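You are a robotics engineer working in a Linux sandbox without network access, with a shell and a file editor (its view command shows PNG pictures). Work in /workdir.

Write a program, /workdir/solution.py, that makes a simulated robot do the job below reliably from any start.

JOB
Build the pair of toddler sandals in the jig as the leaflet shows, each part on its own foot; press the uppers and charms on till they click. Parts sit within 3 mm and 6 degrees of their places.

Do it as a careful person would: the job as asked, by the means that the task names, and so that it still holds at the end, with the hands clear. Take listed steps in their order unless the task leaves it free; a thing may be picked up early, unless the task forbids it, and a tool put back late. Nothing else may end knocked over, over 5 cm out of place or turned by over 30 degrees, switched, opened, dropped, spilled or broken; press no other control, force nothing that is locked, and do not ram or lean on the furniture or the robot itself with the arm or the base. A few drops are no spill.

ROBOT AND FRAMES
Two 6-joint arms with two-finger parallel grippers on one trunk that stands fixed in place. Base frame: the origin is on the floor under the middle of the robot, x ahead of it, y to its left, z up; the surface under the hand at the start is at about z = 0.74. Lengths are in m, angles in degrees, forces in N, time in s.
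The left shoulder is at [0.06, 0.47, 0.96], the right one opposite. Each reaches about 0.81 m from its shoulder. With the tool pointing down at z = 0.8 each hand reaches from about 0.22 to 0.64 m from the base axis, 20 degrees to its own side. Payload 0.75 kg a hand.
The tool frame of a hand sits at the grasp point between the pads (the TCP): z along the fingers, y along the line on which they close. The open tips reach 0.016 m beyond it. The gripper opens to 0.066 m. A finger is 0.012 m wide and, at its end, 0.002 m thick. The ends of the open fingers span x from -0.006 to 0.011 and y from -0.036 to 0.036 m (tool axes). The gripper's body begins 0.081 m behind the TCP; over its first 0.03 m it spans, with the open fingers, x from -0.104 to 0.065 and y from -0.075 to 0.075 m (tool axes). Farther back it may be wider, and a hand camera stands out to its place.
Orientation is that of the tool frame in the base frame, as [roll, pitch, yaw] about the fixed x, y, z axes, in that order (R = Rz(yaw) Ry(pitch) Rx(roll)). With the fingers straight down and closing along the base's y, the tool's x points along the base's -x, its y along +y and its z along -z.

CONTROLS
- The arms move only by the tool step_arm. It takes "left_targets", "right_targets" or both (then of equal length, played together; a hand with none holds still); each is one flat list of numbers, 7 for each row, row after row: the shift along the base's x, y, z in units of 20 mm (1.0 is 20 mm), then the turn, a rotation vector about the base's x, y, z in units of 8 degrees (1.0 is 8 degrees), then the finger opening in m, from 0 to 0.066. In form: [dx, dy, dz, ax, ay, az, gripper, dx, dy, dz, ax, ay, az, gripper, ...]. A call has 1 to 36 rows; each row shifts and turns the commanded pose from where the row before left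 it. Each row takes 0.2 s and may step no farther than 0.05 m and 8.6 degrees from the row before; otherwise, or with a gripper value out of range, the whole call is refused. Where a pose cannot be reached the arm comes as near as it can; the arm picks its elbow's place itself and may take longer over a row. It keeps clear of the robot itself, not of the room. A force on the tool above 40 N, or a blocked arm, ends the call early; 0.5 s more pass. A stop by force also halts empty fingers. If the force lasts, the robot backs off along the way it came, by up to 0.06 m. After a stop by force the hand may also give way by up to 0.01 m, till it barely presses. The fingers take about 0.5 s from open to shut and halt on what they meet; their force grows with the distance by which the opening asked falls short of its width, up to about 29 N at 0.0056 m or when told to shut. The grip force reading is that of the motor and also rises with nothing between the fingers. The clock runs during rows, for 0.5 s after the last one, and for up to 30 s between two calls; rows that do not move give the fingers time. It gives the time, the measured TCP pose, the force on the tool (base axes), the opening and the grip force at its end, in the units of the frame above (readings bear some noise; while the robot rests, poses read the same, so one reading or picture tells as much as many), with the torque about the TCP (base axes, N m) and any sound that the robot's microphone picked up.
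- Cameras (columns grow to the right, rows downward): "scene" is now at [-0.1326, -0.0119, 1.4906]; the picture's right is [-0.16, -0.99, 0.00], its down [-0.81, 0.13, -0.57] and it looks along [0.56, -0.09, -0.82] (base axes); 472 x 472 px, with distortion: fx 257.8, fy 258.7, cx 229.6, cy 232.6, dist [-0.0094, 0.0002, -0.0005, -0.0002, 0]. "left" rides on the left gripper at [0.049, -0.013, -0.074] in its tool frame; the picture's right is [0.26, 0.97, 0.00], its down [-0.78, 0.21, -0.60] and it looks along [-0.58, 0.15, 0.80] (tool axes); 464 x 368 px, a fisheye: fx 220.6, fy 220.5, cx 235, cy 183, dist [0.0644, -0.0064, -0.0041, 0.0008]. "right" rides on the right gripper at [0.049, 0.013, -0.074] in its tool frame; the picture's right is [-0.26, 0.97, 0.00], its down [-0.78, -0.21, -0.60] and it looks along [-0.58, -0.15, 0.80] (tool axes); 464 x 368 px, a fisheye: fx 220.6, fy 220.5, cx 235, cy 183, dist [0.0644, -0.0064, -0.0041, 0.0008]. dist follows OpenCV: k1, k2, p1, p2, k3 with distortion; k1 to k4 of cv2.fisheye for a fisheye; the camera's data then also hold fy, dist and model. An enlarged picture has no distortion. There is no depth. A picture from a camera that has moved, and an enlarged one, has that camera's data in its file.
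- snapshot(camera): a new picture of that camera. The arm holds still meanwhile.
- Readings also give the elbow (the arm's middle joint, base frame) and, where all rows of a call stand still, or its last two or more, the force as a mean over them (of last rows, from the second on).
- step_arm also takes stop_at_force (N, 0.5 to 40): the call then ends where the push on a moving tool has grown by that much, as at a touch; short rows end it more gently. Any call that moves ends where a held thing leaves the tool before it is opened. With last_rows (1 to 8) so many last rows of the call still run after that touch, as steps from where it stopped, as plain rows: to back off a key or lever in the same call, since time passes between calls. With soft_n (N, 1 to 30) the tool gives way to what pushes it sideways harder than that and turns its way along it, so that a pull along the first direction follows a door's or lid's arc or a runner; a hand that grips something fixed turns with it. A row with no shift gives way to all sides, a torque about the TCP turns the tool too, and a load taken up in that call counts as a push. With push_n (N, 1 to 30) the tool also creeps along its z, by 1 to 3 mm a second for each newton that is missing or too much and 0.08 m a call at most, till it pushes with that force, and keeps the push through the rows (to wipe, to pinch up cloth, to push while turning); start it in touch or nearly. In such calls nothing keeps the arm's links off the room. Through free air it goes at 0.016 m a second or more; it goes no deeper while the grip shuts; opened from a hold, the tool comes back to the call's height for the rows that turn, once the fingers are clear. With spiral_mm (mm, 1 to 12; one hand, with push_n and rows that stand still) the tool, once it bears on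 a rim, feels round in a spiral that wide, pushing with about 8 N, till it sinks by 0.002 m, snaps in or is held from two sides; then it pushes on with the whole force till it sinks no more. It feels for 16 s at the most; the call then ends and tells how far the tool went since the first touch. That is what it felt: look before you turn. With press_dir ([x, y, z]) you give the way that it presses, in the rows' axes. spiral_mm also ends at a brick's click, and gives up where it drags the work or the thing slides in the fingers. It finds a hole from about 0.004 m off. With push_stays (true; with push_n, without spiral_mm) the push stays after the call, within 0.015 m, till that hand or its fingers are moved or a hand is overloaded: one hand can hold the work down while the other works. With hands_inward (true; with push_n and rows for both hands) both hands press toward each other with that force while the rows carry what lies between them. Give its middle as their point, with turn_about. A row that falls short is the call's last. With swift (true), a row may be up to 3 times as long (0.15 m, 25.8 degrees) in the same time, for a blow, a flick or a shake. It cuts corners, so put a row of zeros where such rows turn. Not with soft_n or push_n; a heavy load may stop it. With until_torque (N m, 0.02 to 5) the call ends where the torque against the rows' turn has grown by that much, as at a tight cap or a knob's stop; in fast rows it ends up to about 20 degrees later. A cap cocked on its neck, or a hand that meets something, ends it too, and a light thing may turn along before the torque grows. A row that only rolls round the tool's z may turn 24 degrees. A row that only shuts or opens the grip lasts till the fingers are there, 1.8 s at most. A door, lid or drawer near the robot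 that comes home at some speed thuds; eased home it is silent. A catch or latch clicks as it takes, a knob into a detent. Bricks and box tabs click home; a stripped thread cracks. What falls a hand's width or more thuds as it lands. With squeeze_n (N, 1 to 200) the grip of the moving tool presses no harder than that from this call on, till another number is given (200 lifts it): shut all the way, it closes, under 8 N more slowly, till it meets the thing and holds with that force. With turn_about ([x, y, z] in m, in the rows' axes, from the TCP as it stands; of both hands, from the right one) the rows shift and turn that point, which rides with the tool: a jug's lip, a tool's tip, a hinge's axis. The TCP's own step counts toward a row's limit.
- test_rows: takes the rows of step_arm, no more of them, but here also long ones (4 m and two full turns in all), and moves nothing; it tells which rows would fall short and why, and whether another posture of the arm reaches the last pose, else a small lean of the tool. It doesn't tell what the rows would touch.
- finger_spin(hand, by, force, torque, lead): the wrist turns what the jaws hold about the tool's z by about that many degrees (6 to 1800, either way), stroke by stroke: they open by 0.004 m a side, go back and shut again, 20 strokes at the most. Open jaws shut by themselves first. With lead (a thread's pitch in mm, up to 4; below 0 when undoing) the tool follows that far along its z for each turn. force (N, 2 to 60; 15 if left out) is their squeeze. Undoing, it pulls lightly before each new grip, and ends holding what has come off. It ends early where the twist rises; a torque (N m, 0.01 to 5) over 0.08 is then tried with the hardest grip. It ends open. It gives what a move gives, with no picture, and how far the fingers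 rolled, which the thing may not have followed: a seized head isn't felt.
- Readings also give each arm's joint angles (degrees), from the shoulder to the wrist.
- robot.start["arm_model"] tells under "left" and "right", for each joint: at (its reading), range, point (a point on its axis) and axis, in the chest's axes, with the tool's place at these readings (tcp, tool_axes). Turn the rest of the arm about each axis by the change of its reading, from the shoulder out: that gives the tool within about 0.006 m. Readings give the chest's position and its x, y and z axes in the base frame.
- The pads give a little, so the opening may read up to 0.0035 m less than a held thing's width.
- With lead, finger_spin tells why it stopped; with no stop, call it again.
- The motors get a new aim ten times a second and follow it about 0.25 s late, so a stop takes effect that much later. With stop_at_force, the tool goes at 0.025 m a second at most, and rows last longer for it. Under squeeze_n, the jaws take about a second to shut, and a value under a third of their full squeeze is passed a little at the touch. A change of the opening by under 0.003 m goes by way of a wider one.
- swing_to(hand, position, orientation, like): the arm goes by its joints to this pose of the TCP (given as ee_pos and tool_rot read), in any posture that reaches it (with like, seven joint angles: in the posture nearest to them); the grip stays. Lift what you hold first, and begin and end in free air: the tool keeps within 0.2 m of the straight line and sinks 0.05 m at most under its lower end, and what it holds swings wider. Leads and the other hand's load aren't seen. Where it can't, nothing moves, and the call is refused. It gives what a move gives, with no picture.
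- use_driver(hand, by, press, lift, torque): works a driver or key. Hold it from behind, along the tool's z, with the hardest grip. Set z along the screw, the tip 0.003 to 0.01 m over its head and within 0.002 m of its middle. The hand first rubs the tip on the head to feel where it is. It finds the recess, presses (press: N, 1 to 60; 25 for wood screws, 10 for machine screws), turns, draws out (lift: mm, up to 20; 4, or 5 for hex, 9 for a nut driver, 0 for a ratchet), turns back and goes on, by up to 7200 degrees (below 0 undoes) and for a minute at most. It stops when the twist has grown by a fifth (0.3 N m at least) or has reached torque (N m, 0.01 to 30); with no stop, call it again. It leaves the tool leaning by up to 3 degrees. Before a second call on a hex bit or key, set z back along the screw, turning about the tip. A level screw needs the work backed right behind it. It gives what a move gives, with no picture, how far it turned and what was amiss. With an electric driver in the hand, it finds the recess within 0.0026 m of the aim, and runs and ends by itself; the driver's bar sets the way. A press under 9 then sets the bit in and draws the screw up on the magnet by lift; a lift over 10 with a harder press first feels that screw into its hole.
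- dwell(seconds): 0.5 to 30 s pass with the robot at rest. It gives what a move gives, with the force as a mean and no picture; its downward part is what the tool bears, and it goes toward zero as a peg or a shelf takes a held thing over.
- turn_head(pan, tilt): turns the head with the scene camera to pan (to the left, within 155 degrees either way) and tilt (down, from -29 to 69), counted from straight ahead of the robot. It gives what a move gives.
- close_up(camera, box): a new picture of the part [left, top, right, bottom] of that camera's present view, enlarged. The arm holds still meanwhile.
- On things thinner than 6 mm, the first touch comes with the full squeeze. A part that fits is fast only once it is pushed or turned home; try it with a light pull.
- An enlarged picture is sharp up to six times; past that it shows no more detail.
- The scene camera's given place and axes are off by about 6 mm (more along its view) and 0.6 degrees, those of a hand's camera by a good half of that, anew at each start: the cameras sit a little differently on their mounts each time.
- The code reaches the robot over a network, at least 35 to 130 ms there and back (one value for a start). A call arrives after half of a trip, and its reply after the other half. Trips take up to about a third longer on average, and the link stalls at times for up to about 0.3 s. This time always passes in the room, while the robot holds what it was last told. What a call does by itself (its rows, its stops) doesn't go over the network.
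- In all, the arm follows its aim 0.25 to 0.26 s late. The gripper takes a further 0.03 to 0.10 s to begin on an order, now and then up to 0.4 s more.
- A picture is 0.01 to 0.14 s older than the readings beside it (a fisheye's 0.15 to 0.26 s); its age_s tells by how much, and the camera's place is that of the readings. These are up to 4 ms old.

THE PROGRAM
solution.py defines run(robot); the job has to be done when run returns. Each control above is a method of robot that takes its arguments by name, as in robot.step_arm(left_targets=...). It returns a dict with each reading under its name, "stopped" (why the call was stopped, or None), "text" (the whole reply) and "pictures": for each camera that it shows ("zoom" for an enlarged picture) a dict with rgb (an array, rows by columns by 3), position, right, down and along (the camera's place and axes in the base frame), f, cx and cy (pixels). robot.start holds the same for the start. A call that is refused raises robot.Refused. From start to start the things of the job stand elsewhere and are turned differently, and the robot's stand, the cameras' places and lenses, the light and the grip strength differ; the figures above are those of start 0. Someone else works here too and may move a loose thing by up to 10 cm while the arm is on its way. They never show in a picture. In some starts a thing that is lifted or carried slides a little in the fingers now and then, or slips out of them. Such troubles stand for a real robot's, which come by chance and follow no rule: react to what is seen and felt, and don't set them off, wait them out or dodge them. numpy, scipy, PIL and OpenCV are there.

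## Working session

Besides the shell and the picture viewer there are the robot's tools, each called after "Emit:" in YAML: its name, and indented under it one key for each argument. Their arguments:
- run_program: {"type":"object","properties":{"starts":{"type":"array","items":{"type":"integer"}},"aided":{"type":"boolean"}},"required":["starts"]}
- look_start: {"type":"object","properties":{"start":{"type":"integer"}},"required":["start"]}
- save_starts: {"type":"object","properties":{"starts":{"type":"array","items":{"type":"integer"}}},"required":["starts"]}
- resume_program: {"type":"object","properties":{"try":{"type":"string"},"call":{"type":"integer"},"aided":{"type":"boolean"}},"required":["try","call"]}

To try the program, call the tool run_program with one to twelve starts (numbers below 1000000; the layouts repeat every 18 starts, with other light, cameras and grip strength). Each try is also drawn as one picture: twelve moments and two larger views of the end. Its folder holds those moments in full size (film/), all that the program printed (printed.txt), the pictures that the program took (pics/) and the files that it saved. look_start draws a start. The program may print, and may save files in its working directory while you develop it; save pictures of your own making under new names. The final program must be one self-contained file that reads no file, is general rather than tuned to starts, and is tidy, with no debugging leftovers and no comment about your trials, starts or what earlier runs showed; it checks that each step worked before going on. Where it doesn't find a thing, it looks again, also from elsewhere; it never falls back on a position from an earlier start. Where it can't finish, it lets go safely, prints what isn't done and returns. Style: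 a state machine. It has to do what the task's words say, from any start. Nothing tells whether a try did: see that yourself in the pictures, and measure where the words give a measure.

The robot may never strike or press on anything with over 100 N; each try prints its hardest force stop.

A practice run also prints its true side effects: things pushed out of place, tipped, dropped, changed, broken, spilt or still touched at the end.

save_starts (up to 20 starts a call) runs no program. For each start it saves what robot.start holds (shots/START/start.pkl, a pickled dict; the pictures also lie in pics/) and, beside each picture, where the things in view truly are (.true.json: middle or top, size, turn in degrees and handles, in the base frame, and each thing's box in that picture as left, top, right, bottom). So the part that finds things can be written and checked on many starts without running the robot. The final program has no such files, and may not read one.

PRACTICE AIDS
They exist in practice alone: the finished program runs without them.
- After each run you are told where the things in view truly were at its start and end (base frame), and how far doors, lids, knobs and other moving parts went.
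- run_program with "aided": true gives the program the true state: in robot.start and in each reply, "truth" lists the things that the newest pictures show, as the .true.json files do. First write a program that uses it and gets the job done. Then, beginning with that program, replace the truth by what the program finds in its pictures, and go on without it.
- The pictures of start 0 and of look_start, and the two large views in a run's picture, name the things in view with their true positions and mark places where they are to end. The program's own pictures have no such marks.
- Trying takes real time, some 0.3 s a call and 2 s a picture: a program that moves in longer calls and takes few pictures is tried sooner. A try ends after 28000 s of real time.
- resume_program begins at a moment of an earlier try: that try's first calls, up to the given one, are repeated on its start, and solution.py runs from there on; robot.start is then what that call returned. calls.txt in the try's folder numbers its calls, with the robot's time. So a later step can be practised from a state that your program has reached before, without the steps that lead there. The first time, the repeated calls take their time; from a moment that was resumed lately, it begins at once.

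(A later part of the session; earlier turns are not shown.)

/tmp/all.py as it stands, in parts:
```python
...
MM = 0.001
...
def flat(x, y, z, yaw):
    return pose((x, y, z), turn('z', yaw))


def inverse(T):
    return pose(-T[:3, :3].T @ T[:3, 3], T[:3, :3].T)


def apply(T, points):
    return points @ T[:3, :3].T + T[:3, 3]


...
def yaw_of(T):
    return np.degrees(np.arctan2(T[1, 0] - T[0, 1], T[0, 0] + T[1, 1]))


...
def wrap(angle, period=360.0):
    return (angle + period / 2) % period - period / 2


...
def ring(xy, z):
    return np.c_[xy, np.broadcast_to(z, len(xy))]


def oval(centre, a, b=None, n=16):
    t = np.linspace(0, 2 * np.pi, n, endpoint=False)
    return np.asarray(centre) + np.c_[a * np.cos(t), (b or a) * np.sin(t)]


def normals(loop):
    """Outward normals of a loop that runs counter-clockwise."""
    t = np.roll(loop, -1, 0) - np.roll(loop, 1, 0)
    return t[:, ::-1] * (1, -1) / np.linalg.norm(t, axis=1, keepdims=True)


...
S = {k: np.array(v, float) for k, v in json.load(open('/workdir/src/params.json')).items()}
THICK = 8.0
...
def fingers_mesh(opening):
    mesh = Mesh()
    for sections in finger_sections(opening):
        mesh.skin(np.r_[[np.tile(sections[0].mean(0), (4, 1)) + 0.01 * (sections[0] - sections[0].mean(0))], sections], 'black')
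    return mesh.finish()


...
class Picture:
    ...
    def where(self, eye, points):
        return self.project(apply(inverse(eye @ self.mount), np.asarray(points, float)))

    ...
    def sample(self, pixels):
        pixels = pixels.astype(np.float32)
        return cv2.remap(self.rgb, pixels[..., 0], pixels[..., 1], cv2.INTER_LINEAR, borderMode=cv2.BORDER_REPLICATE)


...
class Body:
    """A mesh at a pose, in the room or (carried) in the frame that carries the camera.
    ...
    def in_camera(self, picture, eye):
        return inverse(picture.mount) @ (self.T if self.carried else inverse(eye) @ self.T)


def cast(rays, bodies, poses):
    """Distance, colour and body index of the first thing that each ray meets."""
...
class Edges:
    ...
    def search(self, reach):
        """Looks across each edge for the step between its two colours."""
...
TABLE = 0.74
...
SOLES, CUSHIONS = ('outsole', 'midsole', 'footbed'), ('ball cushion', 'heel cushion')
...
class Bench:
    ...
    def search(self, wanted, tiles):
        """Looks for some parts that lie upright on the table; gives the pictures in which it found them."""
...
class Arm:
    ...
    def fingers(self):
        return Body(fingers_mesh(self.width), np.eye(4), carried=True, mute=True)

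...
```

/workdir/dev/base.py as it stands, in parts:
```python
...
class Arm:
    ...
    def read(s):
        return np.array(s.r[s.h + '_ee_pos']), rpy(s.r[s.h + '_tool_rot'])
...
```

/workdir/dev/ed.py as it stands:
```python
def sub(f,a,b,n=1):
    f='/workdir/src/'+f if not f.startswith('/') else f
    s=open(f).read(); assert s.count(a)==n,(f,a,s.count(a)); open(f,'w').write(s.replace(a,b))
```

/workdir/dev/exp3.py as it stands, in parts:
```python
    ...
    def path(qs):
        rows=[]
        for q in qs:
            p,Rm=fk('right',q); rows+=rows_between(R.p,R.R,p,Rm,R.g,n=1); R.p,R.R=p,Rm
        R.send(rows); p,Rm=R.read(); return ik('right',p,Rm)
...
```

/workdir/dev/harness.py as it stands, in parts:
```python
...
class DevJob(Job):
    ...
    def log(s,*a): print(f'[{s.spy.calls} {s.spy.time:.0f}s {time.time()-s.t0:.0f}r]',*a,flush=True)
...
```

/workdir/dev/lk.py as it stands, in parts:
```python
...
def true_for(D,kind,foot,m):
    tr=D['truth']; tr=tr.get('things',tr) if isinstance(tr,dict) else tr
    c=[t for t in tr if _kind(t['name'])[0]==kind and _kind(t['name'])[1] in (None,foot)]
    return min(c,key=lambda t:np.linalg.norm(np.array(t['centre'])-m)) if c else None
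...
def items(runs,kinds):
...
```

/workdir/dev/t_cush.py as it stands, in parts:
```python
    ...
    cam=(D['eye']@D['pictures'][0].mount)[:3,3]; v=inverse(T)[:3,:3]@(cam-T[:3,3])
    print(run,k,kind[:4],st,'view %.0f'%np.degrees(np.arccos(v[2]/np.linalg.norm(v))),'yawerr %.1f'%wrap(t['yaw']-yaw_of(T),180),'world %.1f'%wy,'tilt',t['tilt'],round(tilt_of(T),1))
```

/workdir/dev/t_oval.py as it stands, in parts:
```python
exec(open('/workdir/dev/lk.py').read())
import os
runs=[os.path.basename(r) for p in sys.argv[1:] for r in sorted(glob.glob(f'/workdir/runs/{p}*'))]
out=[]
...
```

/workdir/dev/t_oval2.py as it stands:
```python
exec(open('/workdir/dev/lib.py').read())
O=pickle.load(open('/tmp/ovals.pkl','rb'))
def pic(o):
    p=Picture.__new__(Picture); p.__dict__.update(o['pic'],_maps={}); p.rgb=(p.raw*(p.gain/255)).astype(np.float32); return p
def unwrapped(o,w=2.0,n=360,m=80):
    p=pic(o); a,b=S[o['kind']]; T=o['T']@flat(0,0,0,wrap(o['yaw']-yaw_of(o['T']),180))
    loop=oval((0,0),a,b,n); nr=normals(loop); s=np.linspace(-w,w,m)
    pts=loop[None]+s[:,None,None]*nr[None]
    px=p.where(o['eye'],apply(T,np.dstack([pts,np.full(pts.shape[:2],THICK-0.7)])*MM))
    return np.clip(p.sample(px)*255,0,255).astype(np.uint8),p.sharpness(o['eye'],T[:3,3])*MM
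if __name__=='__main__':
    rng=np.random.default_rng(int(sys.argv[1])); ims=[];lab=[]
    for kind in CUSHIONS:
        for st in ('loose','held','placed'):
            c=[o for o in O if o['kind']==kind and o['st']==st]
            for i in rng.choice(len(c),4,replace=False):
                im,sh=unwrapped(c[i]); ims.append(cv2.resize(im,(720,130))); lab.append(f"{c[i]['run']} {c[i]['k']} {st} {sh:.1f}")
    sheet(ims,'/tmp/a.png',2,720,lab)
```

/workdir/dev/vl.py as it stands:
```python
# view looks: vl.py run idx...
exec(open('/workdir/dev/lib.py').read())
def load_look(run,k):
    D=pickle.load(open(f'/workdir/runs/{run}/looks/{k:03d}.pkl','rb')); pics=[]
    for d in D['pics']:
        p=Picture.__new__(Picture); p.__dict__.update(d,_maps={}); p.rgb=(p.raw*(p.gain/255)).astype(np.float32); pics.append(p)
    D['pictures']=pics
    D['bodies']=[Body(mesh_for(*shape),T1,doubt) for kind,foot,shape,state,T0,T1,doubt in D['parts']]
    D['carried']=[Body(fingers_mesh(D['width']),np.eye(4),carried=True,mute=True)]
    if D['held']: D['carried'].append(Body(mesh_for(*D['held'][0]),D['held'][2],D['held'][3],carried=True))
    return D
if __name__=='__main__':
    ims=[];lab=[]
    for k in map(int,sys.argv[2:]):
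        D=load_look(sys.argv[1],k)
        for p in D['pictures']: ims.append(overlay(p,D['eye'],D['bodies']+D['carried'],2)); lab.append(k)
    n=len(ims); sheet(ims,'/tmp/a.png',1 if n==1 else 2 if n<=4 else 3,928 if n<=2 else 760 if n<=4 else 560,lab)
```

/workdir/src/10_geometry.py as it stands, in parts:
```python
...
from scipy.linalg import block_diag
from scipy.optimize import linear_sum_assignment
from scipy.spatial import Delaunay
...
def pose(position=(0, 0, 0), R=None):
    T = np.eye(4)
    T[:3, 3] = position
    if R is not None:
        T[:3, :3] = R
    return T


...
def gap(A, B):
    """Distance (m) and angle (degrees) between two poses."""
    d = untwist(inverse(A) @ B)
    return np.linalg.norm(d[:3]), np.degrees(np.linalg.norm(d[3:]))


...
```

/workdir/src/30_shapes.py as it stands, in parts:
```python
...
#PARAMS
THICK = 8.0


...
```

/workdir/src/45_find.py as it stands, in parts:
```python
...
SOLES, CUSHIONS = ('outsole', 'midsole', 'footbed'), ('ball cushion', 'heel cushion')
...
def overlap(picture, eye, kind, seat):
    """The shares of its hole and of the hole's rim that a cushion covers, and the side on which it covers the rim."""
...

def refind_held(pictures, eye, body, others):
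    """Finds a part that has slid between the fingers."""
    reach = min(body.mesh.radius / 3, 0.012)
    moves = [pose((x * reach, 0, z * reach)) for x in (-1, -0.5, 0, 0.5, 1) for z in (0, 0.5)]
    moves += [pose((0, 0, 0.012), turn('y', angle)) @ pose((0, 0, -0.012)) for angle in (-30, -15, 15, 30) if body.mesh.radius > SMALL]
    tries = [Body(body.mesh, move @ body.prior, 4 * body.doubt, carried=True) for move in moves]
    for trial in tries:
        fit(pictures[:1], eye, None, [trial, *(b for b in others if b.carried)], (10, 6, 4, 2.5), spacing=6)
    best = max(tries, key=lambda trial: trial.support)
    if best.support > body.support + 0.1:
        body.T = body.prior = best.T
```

```bash
cd /workdir; cat > dev/t_oval6.py <<'EOF'
exec(open('/workdir/dev/t_oval2.py').read().rsplit("if __name__",1)[0])
from scipy.ndimage import gaussian_filter1d
def measure(p,eye,kind,T,fingers,placed,gam=2.2,last=0.05,ztop=1.0,wpow=2,sig=2,k=(0.55,0),cen=0,bright=0.0):
    a,b=S[kind]; n=120; loop=oval((0,0),a,b,n); out=normals(loop)
    cam=(eye@p.mount)[:3,3]
    for w in (2.2,0.9,0.9):
        s=np.arange(-w,w,0.04)
        local=apply(inverse(T),cam)/MM
        facing=((local[:2]-loop)*out).sum(1)
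        z=np.where((facing>0)&(not placed),ztop,THICK-ztop)
        side=out[:,::-1]*(1,-1)
        rgb=0
        for kk in (-0.2,0,0.2):
            pts=(loop+kk*side)[:,None]+s[None,:,None]*out[:,None]
            px=p.where(eye,apply(T,np.dstack([pts,np.broadcast_to(z[:,None],pts.shape[:2])])*MM))
            rgb=rgb+p.sample(px)/3
        R,G,B=np.moveaxis(rgb,-1,0)
        f=(B-G) if kind[0]=='h' else (G-B)-0.55*(R-G)
        d=-gaussian_filter1d(f,2,axis=1,order=1,mode='nearest')
        i=d[:,3:-3].argmax(1)+3; r=np.arange(n); y=d[r,i]
        lum=rgb.mean(2); lo=lum[r,np.minimum(i+8,len(s)-1)]; li=lum[r,np.maximum(i-8,0)]
        if cen>=2:
            g=np.linalg.norm(gaussian_filter1d(rgb**gam,sig,axis=1,order=1,mode='nearest'),axis=2)
            d=g*np.exp(-((np.arange(len(s))-i[:,None])/8)**4)
        else:
            R,G,B=np.moveaxis(rgb**gam,-1,0); f=(B-G) if kind[0]=='h' else (G-B)-k[0]*(R-G)
            d=-gaussian_filter1d(f,sig,axis=1,order=1,mode='nearest')*np.exp(-((np.arange(len(s))-i[:,None])/10)**4)
        dd=np.maximum(d-0.5*d.max(1,keepdims=True),0); e=(dd@s)/np.maximum(dd.sum(1),1e-9)
        c=(lo-li)/(lo+li+0.02)
        e=e+bright*c
        wt=np.clip(y/np.median(y),0,1)**wpow
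        if placed: wt=wt*(facing<0)
        pts=apply(T,ring(loop+0.7*out,z)*MM); rays=apply(inverse(eye@p.mount),pts); rays/=np.linalg.norm(rays,axis=1,keepdims=True)
        wt=wt*(cast(rays,[fingers],[fingers.in_camera(p,eye)])[2]<0)
        A=np.c_[out,np.ones(n),loop[:,0]*out[:,1]-loop[:,1]*out[:,0]]
        x=np.zeros(4)
        for sc in (1,0.4,0.15,last,last):
            ww=wt/(1+((e-A@x)/sc)**2); x=np.linalg.solve(A.T@(A*ww[:,None])+np.diag([1e-3,1e-3,1e-3,1e-3]),A.T@(ww*e))
        T=T@flat(x[0]*MM,x[1]*MM,0,np.degrees(x[3]))
    return T,x[2],(np.abs(e-A@x)<0.1)@wt/n
O=[o for o in O if o['tilt']<3]
for o in O: o['p']=pic(o); o['p'].raw=None; o['pic']=None
def ev(**k):
    row=[]
    for kind in CUSHIONS:
      for st in ('loose','held','placed'):
        E=[]
        for o in O:
            if o['kind']==kind and o['st']==st:
                T=o['T']
                if st=='placed': T=flat(*T[:2,3],TABLE+0.01778,yaw_of(T))
                T,sw,q=measure(o['p'],o['eye'],kind,T,Body(fingers_mesh(o['width']),np.eye(4),carried=True),st=='placed',**k)
                E.append(wrap(o['yaw']-yaw_of(T),180))
        E=np.array(E); row.append(f"{np.sqrt((E**2).mean()):.2f}/{np.abs(E).max():.1f}")
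    print(' '.join(row),k,flush=True)
if __name__=='__main__':
    for cen in (0,2):
        for gam in (1,2.2):
            for bright in (-0.05,0,0.05,0.1): ev(cen=cen,gam=gam,bright=bright)
EOF
python3 dev/t_oval6.py
```

```text
0.79/1.8 2.06/5.2 3.37/5.6 0.74/2.1 1.86/4.9 0.75/1.6 {'cen': 0, 'gam': 1, 'bright': -0.05}
0.74/1.7 1.76/4.4 2.96/5.1 0.73/2.0 1.72/4.0 0.60/1.2 {'cen': 0, 'gam': 1, 'bright': 0}
0.70/1.7 1.52/3.9 2.61/4.8 0.73/1.9 1.62/3.7 0.64/1.5 {'cen': 0, 'gam': 1, 'bright': 0.05}
0.68/1.7 1.33/3.4 2.25/4.4 0.74/1.9 1.56/3.4 0.78/2.1 {'cen': 0, 'gam': 1, 'bright': 0.1}
0.93/2.8 4.12/14.3 3.96/6.2 0.72/1.8 1.65/5.0 1.10/3.1 {'cen': 0, 'gam': 2.2, 'bright': -0.05}
0.90/2.7 3.96/15.4 3.57/6.0 0.74/1.7 1.66/4.7 1.33/3.6 {'cen': 0, 'gam': 2.2, 'bright': 0}
0.91/2.8 4.14/15.6 3.23/5.6 0.78/1.8 1.74/4.5 1.58/4.1 {'cen': 0, 'gam': 2.2, 'bright': 0.05}
0.91/2.8 4.04/14.4 2.87/5.5 0.81/2.0 1.86/4.5 1.81/4.7 {'cen': 0, 'gam': 2.2, 'bright': 0.1}
0.91/2.2 1.69/3.7 2.65/5.5 0.78/2.1 1.70/3.8 0.94/2.3 {'cen': 2, 'gam': 1, 'bright': -0.05}
0.83/2.1 1.40/3.1 2.23/4.7 0.76/2.1 1.60/3.6 0.95/2.3 {'cen': 2, 'gam': 1, 'bright': 0}
0.77/2.0 1.16/2.6 1.93/3.9 0.76/2.1 1.52/3.4 1.09/2.6 {'cen': 2, 'gam': 1, 'bright': 0.05}
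0.71/1.9 0.98/2.0 1.67/4.1 0.77/2.1 1.48/3.3 1.24/3.2 {'cen': 2, 'gam': 1, 'bright': 0.1}
1.00/2.5 1.45/3.1 2.40/5.0 0.80/2.2 1.50/3.2 1.40/2.8 {'cen': 2, 'gam': 2.2, 'bright': -0.05}
0.94/2.3 1.24/2.8 2.14/4.4 0.82/2.2 1.46/3.2 1.68/3.3 {'cen': 2, 'gam': 2.2, 'bright': 0}
0.89/2.2 1.14/2.9 1.83/4.2 0.84/2.2 1.44/3.1 1.98/3.9 {'cen': 2, 'gam': 2.2, 'bright': 0.05}
0.86/2.1 1.14/3.1 1.61/3.8 0.86/2.2 1.51/3.4 2.28/4.4 {'cen': 2, 'gam': 2.2, 'bright': 0.1}
```

```bash
cd /workdir; cat > dev/t_oval7.py <<'EOF'
src=open('/workdir/dev/t_oval6.py').read().rsplit("if __name__",1)[0].replace("    return T,x[2],","    global DBG; DBG=(e-A@x,wt,facing,c)\n    return T,x[2],")
exec(src)
for kind in CUSHIONS:
  for st in ('loose','held'):
    R=[]
    for o in O:
        if o['kind']==kind and o['st']==st:
            measure(o['p'],o['eye'],kind,o['T'],Body(fingers_mesh(o['width']),np.eye(4),carried=True),False,gam=1,bright=0.1)
            R.append(DBG)
    R=np.array(R); e,w=np.clip(R[:,0],-.2,.2),R[:,1]
    m=(e*w).sum(0)/w.sum(0); print(kind,st,(1000*m.reshape(24,5).mean(1)).round())
    f=R[:,2]; print('  facing',[(b,round(1000*np.average(e[(f>b)&(f<b+4)],weights=w[(f>b)&(f<b+4)]))) for b in range(-32,8,4) if w[(f>b)&(f<b+4)].sum()>10])
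    f=R[:,3]; print('  contrast',[(round(b,1),round(1000*np.average(e[(f>b)&(f<b+.2)],weights=w[(f>b)&(f<b+.2)]))) for b in np.arange(-1,1,.2) if w[(f>b)&(f<b+.2)].sum()>10])
for b in (0.15,0.2): ev(cen=0,gam=1,bright=b); ev(cen=2,gam=1,bright=b)
ev(cen=0,gam=1,bright=.15,ztop=1.5); ev(cen=0,gam=1,bright=.15,last=0.1); ev(cen=0,gam=1,bright=.15,wpow=0);ev(cen=0,gam=1,bright=.15,wpow=4); ev(cen=0,gam=1,bright=.15,k=(0,0)); ev(cen=0,gam=0.7,bright=.15)
EOF
python3 dev/t_oval7.py
```

```text
ball cushion loose [ 10. -10. -11.  -4.  -5.   8.  17.   5.  -2.  -0. -11.  -7.   5.  -2.   1.  11.  -2.  -3.   6.  -2.  -3.   3.   0.   4.]
  facing [(-32, 1), (-28, 0), (-24, -3), (-20, -3), (-16, 1), (-12, 3), (-8, 6), (-4, 8), (0, -9), (4, -51)]
  contrast [(np.float64(-0.8), 6), (np.float64(-0.6), 5), (np.float64(-0.4), -1), (np.float64(-0.2), 1), (np.float64(-0.0), -8)]
ball cushion held [ 23.   7.  11.  10.  -8. -10.   3.  -5.  -4.  11. -52. -38. -26. -11.   0.   7.  -8. -10.  11.   9.  -6.   3. -52. -27.]
  facing [(-32, -9), (-28, -4), (-24, 4), (-20, 3), (-16, 1), (-12, -6), (-8, -19), (-4, -2), (0, 11)]
  contrast [(np.float64(-1.0), 1), (np.float64(-0.8), -3), (np.float64(-0.6), -13), (np.float64(-0.4), 8), (np.float64(-0.2), 9), (np.float64(-0.0), -1), (np.float64(0.2), -4), (np.float64(0.4), -13)]
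heel cushion loose [  9.   0.  -2.   2.  -6.  -5.   7.   2.  -0.   2.  -8. -18. -10.  -7.  -1.   5.  -5. -10.  -6.  -9.  -5.   3.  -1.   1.]
  facing [(-32, -6), (-28, -2), (-24, -1), (-20, -2), (-16, -2), (-12, 5), (-8, 17), (-4, 24), (0, -13), (4, -80)]
  contrast [(np.float64(-0.8), -14), (np.float64(-0.6), -16), (np.float64(-0.4), -13), (np.float64(-0.2), 0), (np.float64(-0.0), -2), (np.float64(0.2), -40)]
heel cushion held [ 13.   6.  -4.  -3. -12.  -2.  20.  -7. -10.   4.  -3.  -6.   4.   5.   5.   5. -14. -23.  -1. -23.  -8.  12.  -1.   2.]
  facing [(-32, -25), (-28, -7), (-24, 2), (-20, 2), (-16, -6), (-12, 5), (-8, 10), (-4, 25), (0, -12), (4, -49)]
  contrast [(np.float64(-1.0), 1), (np.float64(-0.8), -3), (np.float64(-0.6), -25), (np.float64(-0.4), -9), (np.float64(-0.2), -12), (np.float64(-0.0), -7), (np.float64(0.2), 5), (np.float64(0.4), 5), (np.float64(0.6), 1)]
0.68/1.8 1.25/3.5 1.89/3.9 0.76/1.9 1.54/3.5 0.99/2.7 {'cen': 0, 'gam': 1, 'bright': 0.15}
0.68/1.8 0.89/2.6 1.46/3.7 0.78/2.1 1.49/3.4 1.45/3.7 {'cen': 2, 'gam': 1, 'bright': 0.15}
0.70/1.8 1.26/4.3 1.63/3.5 0.78/1.9 1.58/3.9 1.30/3.2 {'cen': 0, 'gam': 1, 'bright': 0.2}
0.66/1.9 0.98/3.4 1.19/3.1 0.79/2.1 1.56/3.7 1.79/4.2 {'cen': 2, 'gam': 1, 'bright': 0.2}
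0.56/1.4 1.28/3.4 1.93/4.0 0.67/1.6 1.33/2.9 1.00/2.7 {'cen': 0, 'gam': 1, 'bright': 0.15, 'ztop': 1.5}
0.70/1.8 1.32/3.7 1.95/4.2 0.79/2.0 1.52/3.3 1.20/2.9 {'cen': 0, 'gam': 1, 'bright': 0.15, 'last': 0.1}
0.70/1.6 1.28/3.9 1.97/4.6 0.84/2.2 1.53/3.4 0.99/2.6 {'cen': 0, 'gam': 1, 'bright': 0.15, 'wpow': 0}
0.68/1.9 1.24/3.2 1.83/3.7 0.70/1.6 1.57/3.5 1.06/2.6 {'cen': 0, 'gam': 1, 'bright': 0.15, 'wpow': 4}
0.64/1.7 1.26/3.8 1.87/3.7 0.76/1.9 1.54/3.5 0.99/2.7 {'cen': 0, 'gam': 1, 'bright': 0.15, 'k': (0, 0)}
0.75/1.7 1.51/3.8 1.40/4.4 0.76/1.9 1.61/3.6 1.00/1.9 {'cen': 0, 'gam': 0.7, 'bright': 0.15}
```

```bash
cd /workdir; cat > dev/t_oval8.py <<'EOF'
exec(open('/workdir/dev/t_oval6.py').read().rsplit("if __name__",1)[0])
for z in (1.5,2,2.5,3):
    for b in (0.1,0.15): ev(cen=0,gam=1,bright=b,ztop=z,k=(0,0),wpow=3)
    ev(cen=2,gam=1,bright=.1,ztop=z,k=(0,0),wpow=3)
EOF
python3 dev/t_oval8.py
```

```text
0.53/1.3 1.35/3.2 2.19/3.9 0.63/1.5 1.36/3.2 0.89/2.0 {'cen': 0, 'gam': 1, 'bright': 0.1, 'ztop': 1.5, 'k': (0, 0), 'wpow': 3}
0.53/1.4 1.25/3.4 1.82/3.6 0.64/1.5 1.34/2.9 1.05/2.6 {'cen': 0, 'gam': 1, 'bright': 0.15, 'ztop': 1.5, 'k': (0, 0), 'wpow': 3}
0.67/1.8 1.05/2.2 1.56/3.6 0.65/1.8 1.27/2.8 1.33/3.1 {'cen': 2, 'gam': 1, 'bright': 0.1, 'ztop': 1.5, 'k': (0, 0), 'wpow': 3}
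0.46/1.1 1.41/3.2 2.18/4.0 0.56/1.2 1.18/3.0 0.78/2.0 {'cen': 0, 'gam': 1, 'bright': 0.1, 'ztop': 2, 'k': (0, 0), 'wpow': 3}
0.47/1.0 1.29/3.3 1.81/3.6 0.58/1.3 1.15/2.8 1.10/2.6 {'cen': 0, 'gam': 1, 'bright': 0.15, 'ztop': 2, 'k': (0, 0), 'wpow': 3}
0.68/2.0 1.13/2.5 1.54/3.5 0.57/1.5 1.10/2.4 1.25/3.1 {'cen': 2, 'gam': 1, 'bright': 0.1, 'ztop': 2, 'k': (0, 0), 'wpow': 3}
0.48/1.2 1.48/3.1 2.19/4.0 0.50/1.1 1.05/2.9 0.79/2.0 {'cen': 0, 'gam': 1, 'bright': 0.1, 'ztop': 2.5, 'k': (0, 0), 'wpow': 3}
0.50/1.2 1.36/3.4 1.82/3.7 0.53/1.2 1.01/2.6 1.02/2.6 {'cen': 0, 'gam': 1, 'bright': 0.15, 'ztop': 2.5, 'k': (0, 0), 'wpow': 3}
0.71/2.1 1.24/2.8 1.57/3.6 0.50/1.2 0.98/2.6 1.27/3.1 {'cen': 2, 'gam': 1, 'bright': 0.1, 'ztop': 2.5, 'k': (0, 0), 'wpow': 3}
0.56/1.4 1.57/3.2 2.18/4.0 0.47/1.2 0.96/2.7 0.79/2.0 {'cen': 0, 'gam': 1, 'bright': 0.1, 'ztop': 3, 'k': (0, 0), 'wpow': 3}
0.58/1.5 1.43/3.2 1.83/3.7 0.50/1.2 0.92/2.5 1.04/2.6 {'cen': 0, 'gam': 1, 'bright': 0.15, 'ztop': 3, 'k': (0, 0), 'wpow': 3}
0.78/2.2 1.35/3.0 1.50/3.6 0.46/1.2 0.89/2.5 1.28/3.0 {'cen': 2, 'gam': 1, 'bright': 0.1, 'ztop': 3, 'k': (0, 0), 'wpow': 3}
```

```bash
cd /workdir; cat >> src/45_find.py <<'EOF'


def trace_cushion(picture, eye, kind, T, others, sunk):
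    """Fits a level cushion's pose to its silhouette, finely enough to tell how the nearly round thing is turned.

    Gives the pose, and the share of the outline that was found in place."""
    loop = oval((0, 0), *S[kind], n=120)
    out, across = normals(loop), np.arange(-2.2, 2.2, 0.04)
    slopes = np.c_[out, np.ones(len(loop)), loop[:, 0] * out[:, 1] - loop[:, 1] * out[:, 0]]
    camera, each = eye @ picture.mount, np.arange(len(loop))
    for reach in (2.1, 0.9, 0.9):
        facing = ((apply(inverse(T), camera[:3, 3])[:2] / MM - loop) * out).sum(1) > 0
        z = np.where(facing & ~sunk, ROUNDING, THICK - ROUNDING)
        line = ring(loop, z)[:, None] + across[:, None] * ring(out, 0)[:, None]
        rgb = gaussian_filter1d(picture.sample(picture.where(eye, apply(T, line * MM))), 2, axis=1)
        chroma = (rgb[..., 1] - rgb[..., 2]) * (1 if kind == 'ball cushion' else -1)
        fall = -np.gradient(chroma, axis=1) * (np.abs(across) < reach)
        peak = fall.argmax(1)
        top = np.maximum(fall - fall.max(1, keepdims=True) / 2, 0) * (np.abs(across - across[peak, None]) < 0.4)
        inner, outer = (rgb[each, np.clip(peak + k, 0, len(across) - 1)].mean(1) for k in (-8, 8))
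        misses = top @ across / (top.sum(1) + 1e-9) + 0.15 * (outer - inner) / (outer + inner + 0.02)  # the brighter side swells
        rays = apply(inverse(camera) @ T, ring(loop + 0.7 * out, z) * MM)
        hidden = cast(rays / np.linalg.norm(rays, axis=1, keepdims=True), others, [b.in_camera(picture, eye) for b in others])[2] >= 0
        weight = np.clip(fall.max(1) / (np.median(fall.max(1)) + 1e-9), 0, 1) ** 3 * ~hidden * ~(facing & sunk)
        step = np.zeros(4)
        for scale in (1, 0.4, 0.15, 0.05, 0.05):
            trust = weight / (1 + ((misses - slopes @ step) / scale) ** 2)
            step = np.linalg.solve(slopes.T * trust @ slopes + 0.001 * np.eye(4), slopes.T @ (trust * misses))
        T = T @ flat(*step[:2] * MM, 0, np.degrees(step[3]))
    print('      trace', step[2], weight @ (np.abs(misses - slopes @ step) < 0.1) / len(loop))  #LOG
    return T, weight @ (np.abs(misses - slopes @ step) < 0.1) / len(loop)
EOF
python3 - <<'EOF'
exec(open('/workdir/dev/ed.py').read())
sub('/workdir/src/10_geometry.py',"from scipy.optimize import","from scipy.ndimage import gaussian_filter1d\nfrom scipy.optimize import")
sub('/workdir/src/30_shapes.py',"THICK = 8.0\n","THICK, ROUNDING = 8.0, 2.5  # of the flat parts, and of a cushion's edges\n")
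EOF
cat dev/ed.py
cat > dev/t_oval9.py <<'EOF'
exec(open('/workdir/dev/lk.py').read())
import os,io,contextlib
runs=[os.path.basename(r) for p in sys.argv[1:] for r in sorted(glob.glob(f'/workdir/runs/{p}*'))]
E={}
for run,k,D,B,kind,foot,st in items(runs,CUSHIONS):
    if not D['truth']: continue
    T=D['eye']@B.T if st=='held' else B.T
    t=true_for(D,kind,foot,apply(T,B.mesh.middle))
    if t is None: continue
    j=[(p,true_for(D,p[0],p[1],p[5][:3,3])) for p in D['parts'] if p[0] in SOLES]
    wy=np.median([wrap(b['yaw']-yaw_of(a[5])) for a,b in j if b] or [0])
    p=D['pictures'][-1]
    if st=='placed':
        ms=[q for q in D['parts'] if q[0]=='midsole' and q[1]==foot][0]; m=1 if foot=='L' else -1
        seat=ms[5]@pose(np.array([m*S[kind.replace('cushion','hole')][0],S[kind.replace('cushion','hole')][1],0])*MM); T=seat
    f=io.StringIO()
    with contextlib.redirect_stdout(f): T1,q=trace_cushion(p,D['eye'],kind,T,D['carried'][:1],np.bool_(st=='placed'))
    e=wrap(t['yaw']-wy-yaw_of(T1),180)
    if t['tilt']<3: E.setdefault((kind,st),[]).append((e,q))
    if st=='placed' or t['tilt']>=3: print(run,k,kind[:4],st,'tilt',t['tilt'],'err %.1f'%e,'off',(inverse(T)@T1)[:2,3]/MM,'%.2f yaw %.1f'%(gap(T,T1)[0]/MM,yaw_of(inverse(T)@T1)),'sw %.2f q %.2f'%(float(f.getvalue().split()[1]),q), np.round(overlap(p,D['eye'],kind,T)[:2],2) if st=='placed' else '')
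for k,v in E.items(): v=np.array(v); print(k,len(v),np.sqrt((v[:,0]**2).mean()).round(2),np.abs(v[:,0]).max().round(1),v[:,1].min().round(2))
EOF
python3 dev/t_oval9.py 014 015 020 024
```

```text
def sub(f,a,b,n=1):
    f='/workdir/src/'+f if not f.startswith('/') else f
    s=open(f).read(); assert s.count(a)==n,(f,a,s.count(a)); open(f,'w').write(s.replace(a,b))
015_start0 23 ball placed tilt 22 err 15.6 off [-1.36  2.15] 2.54 yaw -16.1 sw 0.66 q 0.45 [1.   0.18]
015_start0 31 heel held tilt 4 err 1.2 off [0.01 0.31] 0.31 yaw 1.3 sw 0.23 q 0.63 
015_start0 32 heel placed tilt 0 err -0.0 off [ 0.74 -0.27] 0.79 yaw 1.4 sw 0.05 q 0.63 [1. 0.]
015_start1 27 ball placed tilt 0 err -1.4 off [0.09 0.49] 0.50 yaw 2.2 sw 0.16 q 0.65 [1. 0.]
015_start1 30 heel held tilt 3 err 0.8 off [-0.4   0.41] 0.57 yaw 23.1 sw 0.26 q 0.48 
015_start1 31 heel held tilt 10 err -0.8 off [0.08 0.35] 0.36 yaw 2.5 sw 0.46 q 0.29 
015_start1 32 heel held tilt 18 err -1.4 off [0.08 0.32] 0.33 yaw -0.5 sw 0.47 q 0.29 
015_start1 37 heel held tilt 3 err -0.9 off [-0.12 -0.02] 0.13 yaw 0.2 sw 0.26 q 0.66 
015_start1 38 heel held tilt 3 err -0.1 off [-0.16 -0.02] 0.16 yaw -0.5 sw 0.24 q 0.70 
015_start1 39 heel placed tilt 22 err -15.1 off [0.05 0.43] 0.44 yaw 12.0 sw -0.04 q 0.65 [1. 0.]
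015_start3 23 ball placed tilt 0 err -0.5 off [-0.43 -0.41] 0.60 yaw 0.1 sw 0.28 q 0.62 [1. 0.]
015_start3 27 heel held tilt 4 err -0.7 off [0.37 0.08] 0.38 yaw 2.5 sw 0.31 q 0.62 
015_start3 28 heel placed tilt 0 err 0.5 off [0.73 0.27] 0.78 yaw -1.5 sw 0.12 q 0.56 [1. 0.]
015_start6 35 ball placed tilt 0 err -1.2 off [0.35 0.73] 0.81 yaw 3.2 sw 0.18 q 0.77 [1. 0.]
015_start6 40 heel placed tilt 0 err -0.4 off [-0.86  0.04] 0.86 yaw 0.2 sw 0.10 q 0.64 [1. 0.]
020_start2 38 ball placed tilt 0 err 1.0 off [-0.24  0.56] 0.61 yaw -0.8 sw 0.17 q 0.87 [1. 0.]
020_start2 43 ball placed tilt 0 err 2.4 off [-0.53  0.52] 0.74 yaw -4.4 sw 0.13 q 0.69 [1. 0.]
020_start2 48 heel placed tilt 0 err -1.1 off [-0.03  0.56] 0.56 yaw 4.1 sw 0.14 q 0.53 [0.79 0.  ]
020_start2 57 heel held tilt 3 err -1.2 off [ 0.22 -0.06] 0.23 yaw 0.4 sw 0.27 q 0.60 
020_start2 58 heel held tilt 3 err 0.6 off [ 0.31 -0.14] 0.34 yaw -1.5 sw 0.20 q 0.61 
020_start2 59 heel held tilt 3 err -1.3 off [ 0.22 -0.06] 0.22 yaw 0.6 sw 0.28 q 0.62 
020_start2 60 heel held tilt 3 err -0.2 off [ 0.29 -0.14] 0.32 yaw -1.7 sw 0.23 q 0.57 
020_start2 68 heel placed tilt 0 err -1.1 off [ 0.42 -0.26] 0.49 yaw -1.9 sw 0.09 q 0.65 [0.78 0.  ]
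020_start4 38 ball placed tilt 0 err 3.5 off [-0.82  0.31] 0.87 yaw -1.5 sw 0.13 q 0.65 [1. 0.]
020_start4 42 ball held tilt 3 err -0.3 off [ 0.26 -0.07] 0.27 yaw -2.5 sw 0.26 q 0.57 
020_start4 44 ball placed tilt 0 err -0.4 off [-0.09  0.39] 0.40 yaw -4.6 sw 0.16 q 0.86 [1. 0.]
020_start4 49 heel placed tilt 0 err 0.1 off [-0.66  0.01] 0.66 yaw -1.5 sw 0.12 q 0.66 [1. 0.]
020_start4 54 heel placed tilt 0 err 0.4 off [ 0.01 -0.57] 0.57 yaw 0.3 sw 0.09 q 0.59 [1. 0.]
020_start5 33 ball placed tilt 0 err -0.3 off [ 0.59 -0.66] 0.89 yaw 1.3 sw 0.11 q 0.68 [1. 0.]
020_start5 38 ball placed tilt 0 err 1.9 off [-0.32  0.52] 0.61 yaw -1.5 sw 0.13 q 0.59 [1. 0.]
020_start5 43 heel placed tilt 0 err -1.9 off [-0.3   0.96] 1.01 yaw 1.6 sw 0.06 q 0.60 [1. 0.]
020_start5 48 heel placed tilt 0 err 0.2 off [0.59 0.11] 0.60 yaw -0.5 sw 0.04 q 0.69 [1. 0.]
020_start7 34 ball placed tilt 0 err -2.2 off [0.16 0.66] 0.68 yaw 3.4 sw 0.11 q 0.70 [1. 0.]
020_start7 39 ball placed tilt 0 err -0.3 off [0.54 0.15] 0.56 yaw 1.6 sw 0.23 q 0.61 [1. 0.]
020_start7 47 heel placed tilt 0 err -0.9 off [-0.53  0.46] 0.70 yaw 1.9 sw 0.04 q 0.76 [1. 0.]
020_start7 52 heel placed tilt 0 err -0.8 off [-0.14  0.83] 0.84 yaw 0.6 sw 0.06 q 0.62 [1. 0.]
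024_start10 36 ball placed tilt 0 err 1.3 off [ 0.11 -0.9 ] 0.91 yaw -5.3 sw 0.15 q 0.64 [1. 0.]
024_start10 41 ball placed tilt 0 err -0.9 off [-0.5  -0.77] 0.92 yaw -1.1 sw 0.15 q 0.58 [1. 0.]
024_start10 49 heel placed tilt 0 err 3.4 off [0.49 0.04] 0.49 yaw -11.6 sw 0.09 q 0.45 [0.44 0.  ]
024_start10 55 heel placed tilt 0 err -0.5 off [-0.54  0.14] 0.56 yaw 3.8 sw 0.04 q 0.59 [0.96 0.  ]
024_start11 91 ball held tilt 3 err 3.3 off [ 0.   -0.14] 0.14 yaw -10.3 sw 0.36 q 0.53 
024_start11 101 ball placed tilt 0 err 2.7 off [-0.24  0.6 ] 0.64 yaw -4.5 sw 0.14 q 0.73 [1. 0.]
024_start11 107 ball placed tilt 0 err 0.4 off [-0.92 -0.03] 0.92 yaw -0.9 sw 0.14 q 0.83 [1. 0.]
024_start11 112 heel placed tilt 0 err -0.7 off [0.07 0.73] 0.73 yaw -1.2 sw 0.12 q 0.55 [1. 0.]
024_start11 117 heel placed tilt 0 err 0.1 off [ 0.89 -0.69] 1.13 yaw -2.1 sw 0.09 q 0.52 [1. 0.]
024_start8 40 ball placed tilt 0 err 2.6 off [-0.48  0.67] 0.83 yaw -2.6 sw 0.13 q 0.79 [1. 0.]
024_start8 46 ball placed tilt 0 err -0.4 off [-0.3  -0.68] 0.75 yaw -0.3 sw 0.18 q 0.70 [1. 0.]
024_start8 51 heel placed tilt 0 err -1.2 off [-1.04 -0.11] 1.05 yaw 0.5 sw 0.04 q 0.64 [1. 0.]
024_start8 57 heel placed tilt 0 err -1.1 off [0.7  0.06] 0.70 yaw 4.9 sw 0.05 q 0.66 [1. 0.]
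024_start9 38 ball placed tilt 0 err -1.0 off [-0.14 -0.3 ] 0.33 yaw 0.8 sw 0.19 q 0.73 [1. 0.]
024_start9 44 ball placed tilt 0 err -1.7 off [0.01 0.7 ] 0.70 yaw 1.5 sw 0.16 q 0.90 [1. 0.]
024_start9 49 heel placed tilt 0 err 2.6 off [-0.63 -0.  ] 0.63 yaw -15.9 sw 0.14 q 0.46 [0.73 0.  ]
024_start9 54 heel placed tilt 0 err 1.0 off [-0.68  0.38] 0.78 yaw -1.9 sw 0.10 q 0.49 [0.95 0.  ]
('ball cushion', 'loose') 64 0.53 1.2 0.71
('ball cushion', 'held') 50 1.34 3.4 0.51
('heel cushion', 'loose') 56 0.53 1.1 0.68
('heel cushion', 'held') 47 1.03 2.7 0.53
('heel cushion', 'placed') 19 1.27 3.4 0.45
('ball cushion', 'placed') 19 1.66 3.5 0.58
```

```bash
cd /workdir; cat > dev/t_slide.py <<'EOF'
import re,glob,sys
for run in sys.argv[1:]:
  for f in sorted(glob.glob(f'/workdir/runs/{run}*/log.txt')):
    part=None;g=None
    for l in open(f):
        m=re.search(r'CHOOSE (\w+ [\w ]+?) \[\(\'(\w+)\', (-?\d+)',l)
        if m: part=m.groups()
        m=re.search(r'gripped ([\d.]+) ([\d.]+) ([\d.]+)',l)
        if m: g=m.groups()
        m=re.search(r'held ([\d.]+)/\d+ moved (\[[^\]]*\])',l)
        if m and g and part:
            if re.search('sole|footbed',part[0]): print(g[1],f.split('/')[-2],part,g[0],g[2],m[2])
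            g=None
EOF
python3 dev/t_slide.py 014 015 020 024 | sort | cut -c1-150; python3 dev/vl.py 015_start1 39
```

```text
0.0478 015_start1 ('left midsole', 'left', '36') 0.0481 31.3 [-0.04 -0.63 -0.89 -0.42 -0.28 -0.43]
0.0478 015_start3 ('right midsole', 'right', '42') 0.0483 30.7 [ 0.57  0.15  0.18 -0.08 -0.09  0.63]
0.0478 024_start8 ('right midsole', 'left', '-30') 0.0481 33.1 [ 0.3   0.07  0.84  0.19 -0.32  0.59]
0.0479 015_start6 ('left midsole', 'left', '30') 0.0479 32.7 [ 0.75  0.17  0.13  0.05 -0.24 -0.56]
0.0479 020_start5 ('right midsole', 'left', '30') 0.0479 29.8 [ 0.94  0.22  0.43  0.26 -0.33 -0.91]
0.0479 024_start11 ('left midsole', 'left', '30') 0.0479 22.1 [-0.14  0.32  0.4   0.23 -0.1  -0.18]
0.0479 024_start9 ('right midsole', 'left', '42') 0.0478 32.9 [-0.77  0.9   0.04  0.02 -0.35  1.55]
0.0488 015_start0 ('right footbed', 'right', '12') 0.0493 28.7 [ 0.25  0.36  0.58  0.04 -0.06  0.3 ]
0.0488 015_start0 ('right midsole', 'left', '36') 0.0487 29.0 [ 0.22  2.19 -0.44 -0.22 -0.03 -0.06]
0.0488 015_start0 ('right midsole', 'right', '12') 0.0491 29.3 [ 0.2   0.66  0.79  0.28 -0.51  0.22]
0.0488 015_start0 ('right outsole', 'right', '22') 0.0503 29.6 [ 1.05 -1.62 -0.27 -0.47 -0.11  0.3 ]
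0.0488 015_start1 ('left footbed', 'left', '22') 0.05 30.6 [ 0.15  0.38 -0.07 -0.03 -0.36  2.15]
0.0488 015_start1 ('left midsole', 'right', '22') 0.0486 31.0 [-0.54  4.04  0.35  0.19  0.12  2.98]
0.0488 015_start1 ('left outsole', 'left', '22') 0.05 31.3 [-0.26 -1.23 -1.44 -0.04  0.11 -0.07]
0.0488 015_start3 ('right footbed', 'right', '22') 0.0496 30.3 [ 0.9   1.03  0.05  0.18 -0.03  0.29]
0.0488 015_start3 ('right midsole', 'left', '22') 0.0496 30.9 [-0.32  0.46  0.72  0.11 -0.44  0.6 ]
0.0488 015_start3 ('right outsole', 'right', '22') 0.0496 30.7 [ 0.48  0.87  0.06  0.12 -1.26  0.73]
0.0488 015_start6 ('left footbed', 'left', '22') 0.0488 33.1 [-1.12  0.77  0.37  0.47  0.34 -0.56]
0.0488 015_start6 ('left footbed', 'left', '30') 0.048 32.8 [-1.06  8.09  0.55  0.19  0.14  0.33]
0.0488 015_start6 ('left midsole', 'right', '12') 0.0493 32.9 [-0.56  0.13  0.08  0.07 -0.03 -0.03]
0.0488 015_start6 ('left midsole', 'right', '42') 0.0475 33.2 [-0.49 12.17  0.67 -0.13  1.74 -0.97]
0.0488 015_start6 ('left midsole', 'right', '42') 0.048 32.4 [-0.81  4.48 -2.19 -0.33  0.86  2.15]
0.0488 015_start6 ('left outsole', 'left', '22') 0.0483 33.0 [-0.82  6.27 -0.24 -0.07  1.17  1.66]
0.0488 020_start2 ('left footbed', 'left', '22') 0.0497 33.1 [-0.16 -0.63  0.39  0.17 -0.07  0.81]
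0.0488 020_start2 ('left footbed', 'right', '22') 0.0499 33.0 [-0.17 -0.53 -0.33  0.24  0.14 -0.44]
0.0488 020_start2 ('left midsole', 'right', '0') 0.049 33.2 [-0.5   0.05 -0.16 -0.06 -0.08 -0.1 ]
0.0488 020_start2 ('right footbed', 'right', '22') 0.0504 32.9 [ 0.23 -1.36  0.24  0.56 -0.61  0.19]
0.0488 020_start2 ('right midsole', 'left', '22') 0.0475 32.7 [-0.83 11.23  1.24  0.08 -0.71  1.49]
0.0488 020_start2 ('right midsole', 'right', '30') 0.0475 32.7 [-0.37 12.44  0.58  0.52  0.41  2.23]
0.0488 020_start2 ('right outsole', 'right', '22') 0.0482 32.7 [ 1.15  7.76  0.25  0.27 -0.75 -1.2 ]
0.0488 020_start4 ('left midsole', 'right', '0') 0.0489 32.7 [-0.17 -0.18  0.18 -0.09 -0.01 -0.16]
0.0488 020_start4 ('left outsole', 'left', '22') 0.0491 33.3 [-0.09 -0.41 -0.56  0.06 -0.13  0.02]
0.0488 020_start4 ('right footbed', 'right', '12') 0.0494 33.0 [-0.04  1.48  1.12  0.47 -0.66  0.46]
0.0488 020_start4 ('right midsole', 'left', '22') 0.0497 33.1 [ 0.65  1.52  0.72  0.87 -0.33 -0.1 ]
0.0488 020_start4 ('right midsole', 'right', '22') 0.0486 33.4 [ 0.32  5.01  0.88  0.74 -1.01  0.37]
0.0488 020_start4 ('right outsole', 'right', '12') 0.0491 32.9 [ 0.11  0.29 -0.2   0.04 -0.23  0.22]
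0.0488 020_start5 ('left footbed', 'left', '22') 0.0476 29.7 [-1.11  9.47  0.44  0.36 -0.07 -0.16]
0.0488 020_start5 ('left footbed', 'right', '22') 0.0493 29.8 [-1.07  2.43  0.64  0.33 -0.85  3.59]
0.0488 020_start5 ('left midsole', 'right', '12') 0.0497 29.7 [ 0.12 -1.8  -0.03 -0.05  0.31 -0.22]
0.0488 020_start5 ('left outsole', 'right', '22') 0.0504 29.9 [-0.39 -1.66 -0.56  0.06 -0.12 -0.16]
0.0488 020_start5 ('right footbed', 'right', '0') 0.0492 29.7 [ 0.52  0.23  0.38 -0.04 -0.46  0.35]
0.0488 020_start5 ('right midsole', 'right', '22') 0.0478 29.6 [ 0.56  8.49  0.76  0.26 -1.29  1.67]
0.0488 020_start5 ('right outsole', 'right', '0') 0.0494 29.5 [-0.02 -0.03  0.45  0.3   0.67 -0.2 ]
0.0488 020_start7 ('left footbed', 'left', '22') 0.05 27.6 [-0.24 -1.13  0.57  0.23 -0.4  -0.15]
0.0488 020_start7 ('left footbed', 'right', '22') 0.0497 27.1 [-0.64  0.53  0.34  0.29 -0.11  3.16]
0.0488 020_start7 ('right footbed', 'right', '12') 0.0494 27.6 [-0.36 -0.61  0.72  0.3  -0.66 -0.35]
0.0488 020_start7 ('right midsole', 'left', '22') 0.0503 28.0 [ 1.61 -0.86  0.29  0.29 -0.7   0.44]
0.0488 020_start7 ('right midsole', 'right', '22') 0.0496 28.0 [-0.14  3.13  0.57  0.09 -0.11 -2.74]
0.0488 020_start7 ('right outsole', 'right', '22') 0.05 28.0 [ 0.49 -0.19 -0.28  0.14 -0.31  0.09]
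0.0488 024_start10 ('left footbed', 'left', '22') 0.0476 22.1 [ 0.44 10.79  0.7   0.38  0.25 -2.16]
0.0488 024_start10 ('left footbed', 'right', '22') 0.0497 21.3 [0.03 1.03 0.25 0.25 0.33 0.19]
0.0488 024_start10 ('left midsole', 'right', '12') 0.0485 21.9 [-0.33  4.24  0.29  0.31 -0.25  2.2 ]
0.0488 024_start10 ('right footbed', 'right', '12') 0.049 22.2 [ 0.61  1.87  0.49  0.23 -0.56  0.34]
0.0488 024_start10 ('right midsole', 'left', '30') 0.0481 22.2 [ 0.36  5.13 -1.55 -0.37  0.13 -1.22]
0.0488 024_start10 ('right midsole', 'right', '30') 0.0478 22.2 [-0.52 12.31  2.47  1.06 -0.58  2.09]
0.0488 024_start10 ('right outsole', 'right', '22') 0.0499 22.1 [ 0.56  0.77  0.02  0.37 -0.93  0.39]
0.0488 024_start11 ('left footbed', 'left', '30') 0.0493 21.4 [-1.1   2.    0.36  0.3  -0.12  3.55]
0.0488 024_start11 ('left midsole', 'right', '22') 0.0493 21.6 [-1.18  2.21  0.27 -0.1   0.73  1.73]
0.0488 024_start11 ('right footbed', 'right', '22') 0.0497 22.0 [ 0.66  0.57  0.97  0.61 -0.61 -0.37]
0.0488 024_start11 ('right midsole', 'left', '22') 0.05 22.0 [ 0.18  0.1   0.63  0.27 -0.45 -0.21]
0.0488 024_start11 ('right midsole', 'right', '22') 0.05 22.0 [-0.22  5.23 -0.75 -0.3   0.02 -0.82]
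0.0488 024_start11 ('right outsole', 'right', '22') 0.0497 21.9 [-0.6   1.16  0.46  0.53 -0.87  0.02]
0.0488 024_start8 ('left footbed', 'left', '22') 0.0499 32.9 [-0.49  0.23  0.2   0.85  0.17  3.21]
0.0488 024_start8 ('left midsole', 'left', '42') 0.0488 32.1 [-0.05  1.67 -2.15  0.27  1.96  1.84]
0.0488 024_start8 ('left midsole', 'right', '22') 0.0476 32.7 [ 1.3  10.1   0.27  0.05  2.1  -2.67]
0.0488 024_start8 ('left outsole', 'left', '22') 0.05 32.8 [-1.33 -0.52 -0.66  0.11  0.62  1.52]
0.0488 024_start8 ('right footbed', 'right', '30') 0.0475 32.3 [-0.44 12.    0.06  0.06 -1.79  2.46]
0.0488 024_start8 ('right midsole', 'right', '30') 0.0483 33.3 [ 1.86  7.27  0.72 -0.23 -0.93 -1.69]
0.0488 024_start8 ('right outsole', 'right', '22') 0.0506 33.1 [ 0.66 -2.62 -0.73 -0.03 -1.02 -0.06]
0.0488 024_start9 ('left footbed', 'left', '22') 0.0502 33.2 [-1.59 -0.86  0.01  0.76 -0.02 -0.26]
0.0488 024_start9 ('left midsole', 'left', '22') 0.049 32.8 [-0.96  3.91 -0.2   0.53 -0.07  2.54]
0.0488 024_start9 ('left midsole', 'right', '12') 0.0493 33.0 [-0.53  1.03  0.37  1.19 -1.02 -0.28]
0.0488 024_start9 ('left outsole', 'left', '22') 0.0502 32.9 [-0.66 -0.6  -1.14 -0.08  0.35 -0.13]
0.0488 024_start9 ('right footbed', 'right', '22') 0.0494 32.6 [ 0.73  0.42  1.17  1.15 -0.65 -0.28]
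0.0488 024_start9 ('right outsole', 'right', '22') 0.0502 33.1 [ 0.3  -0.84 -0.07 -0.03 -0.17  0.1 ]
0.0496 020_start2 ('left outsole', 'right', '30') 0.0485 32.8 [ 2.1  -1.51 -1.27 -0.11 -0.46 -1.11]
0.0496 020_start4 ('left footbed', 'left', '30') 0.0486 33.4 [ 0.67  1.43  0.87  0.55 -0.21  0.08]
0.0496 020_start7 ('left outsole', 'right', '30') 0.0487 27.6 [ 0.56 -0.98 -0.03  0.05 -0.68 -0.68]
0.0496 024_start10 ('left outsole', 'right', '36') 0.0488 22.4 [ 0.65  1.67 -0.18 -0.6  -0.63 -0.14]
0.0506 020_start4 ('left outsole', 'right', '22') 0.0517 33.1 [-1.27  1.19  0.03  0.41  0.26 -0.15]
0.0506 024_start11 ('left outsole', 'left', '36') 0.0476 21.8 [ 2.06 15.02 -1.83 -0.1   0.59 -3.54]
0.0506 024_start11 ('left outsole', 'left', '36') 0.0479 21.4 [ 2.09 17.28  0.37  0.54  0.47 -3.97]
0.0506 024_start11 ('left outsole', 'left', '36') 0.0479 21.7 [ 0.48 18.32  1.16 -0.3   0.18 -2.84]
0.0506 024_start11 ('left outsole', 'left', '36') 0.0479 21.9 [ 0.54 16.36  0.41  0.35 -0.14 -2.82]
0.0506 024_start11 ('left outsole', 'left', '36') 0.0479 22.0 [ 1.28 18.42 -0.15  0.25  0.41 -3.84]
0.0506 024_start11 ('left outsole', 'left', '36') 0.0483 21.7 [ 0.33 15.91  0.34 -0.11 -0.28 -2.2 ]
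0.0506 024_start11 ('left outsole', 'left', '36') 0.0483 22.3 [ 0.86 15.15 -0.08  0.23  0.72 -2.36]
0.0506 024_start11 ('left outsole', 'left', '36') 0.049 21.1 [ 1.13 13.23  0.93 -0.54  0.27 -4.04]
0.0506 024_start11 ('left outsole', 'left', '36') 0.0493 22.1 [-1.1  12.04  1.07  0.76  0.75 -0.31]
0.0506 024_start11 ('left outsole', 'left', '36') 0.0493 22.3 [-0.48 12.06  1.13 -0.34  1.03  1.35]
0.0507 020_start7 ('left midsole', 'right', '30') 0.0484 27.9 [-0.68 12.79  1.12  0.    0.61  0.23]
```

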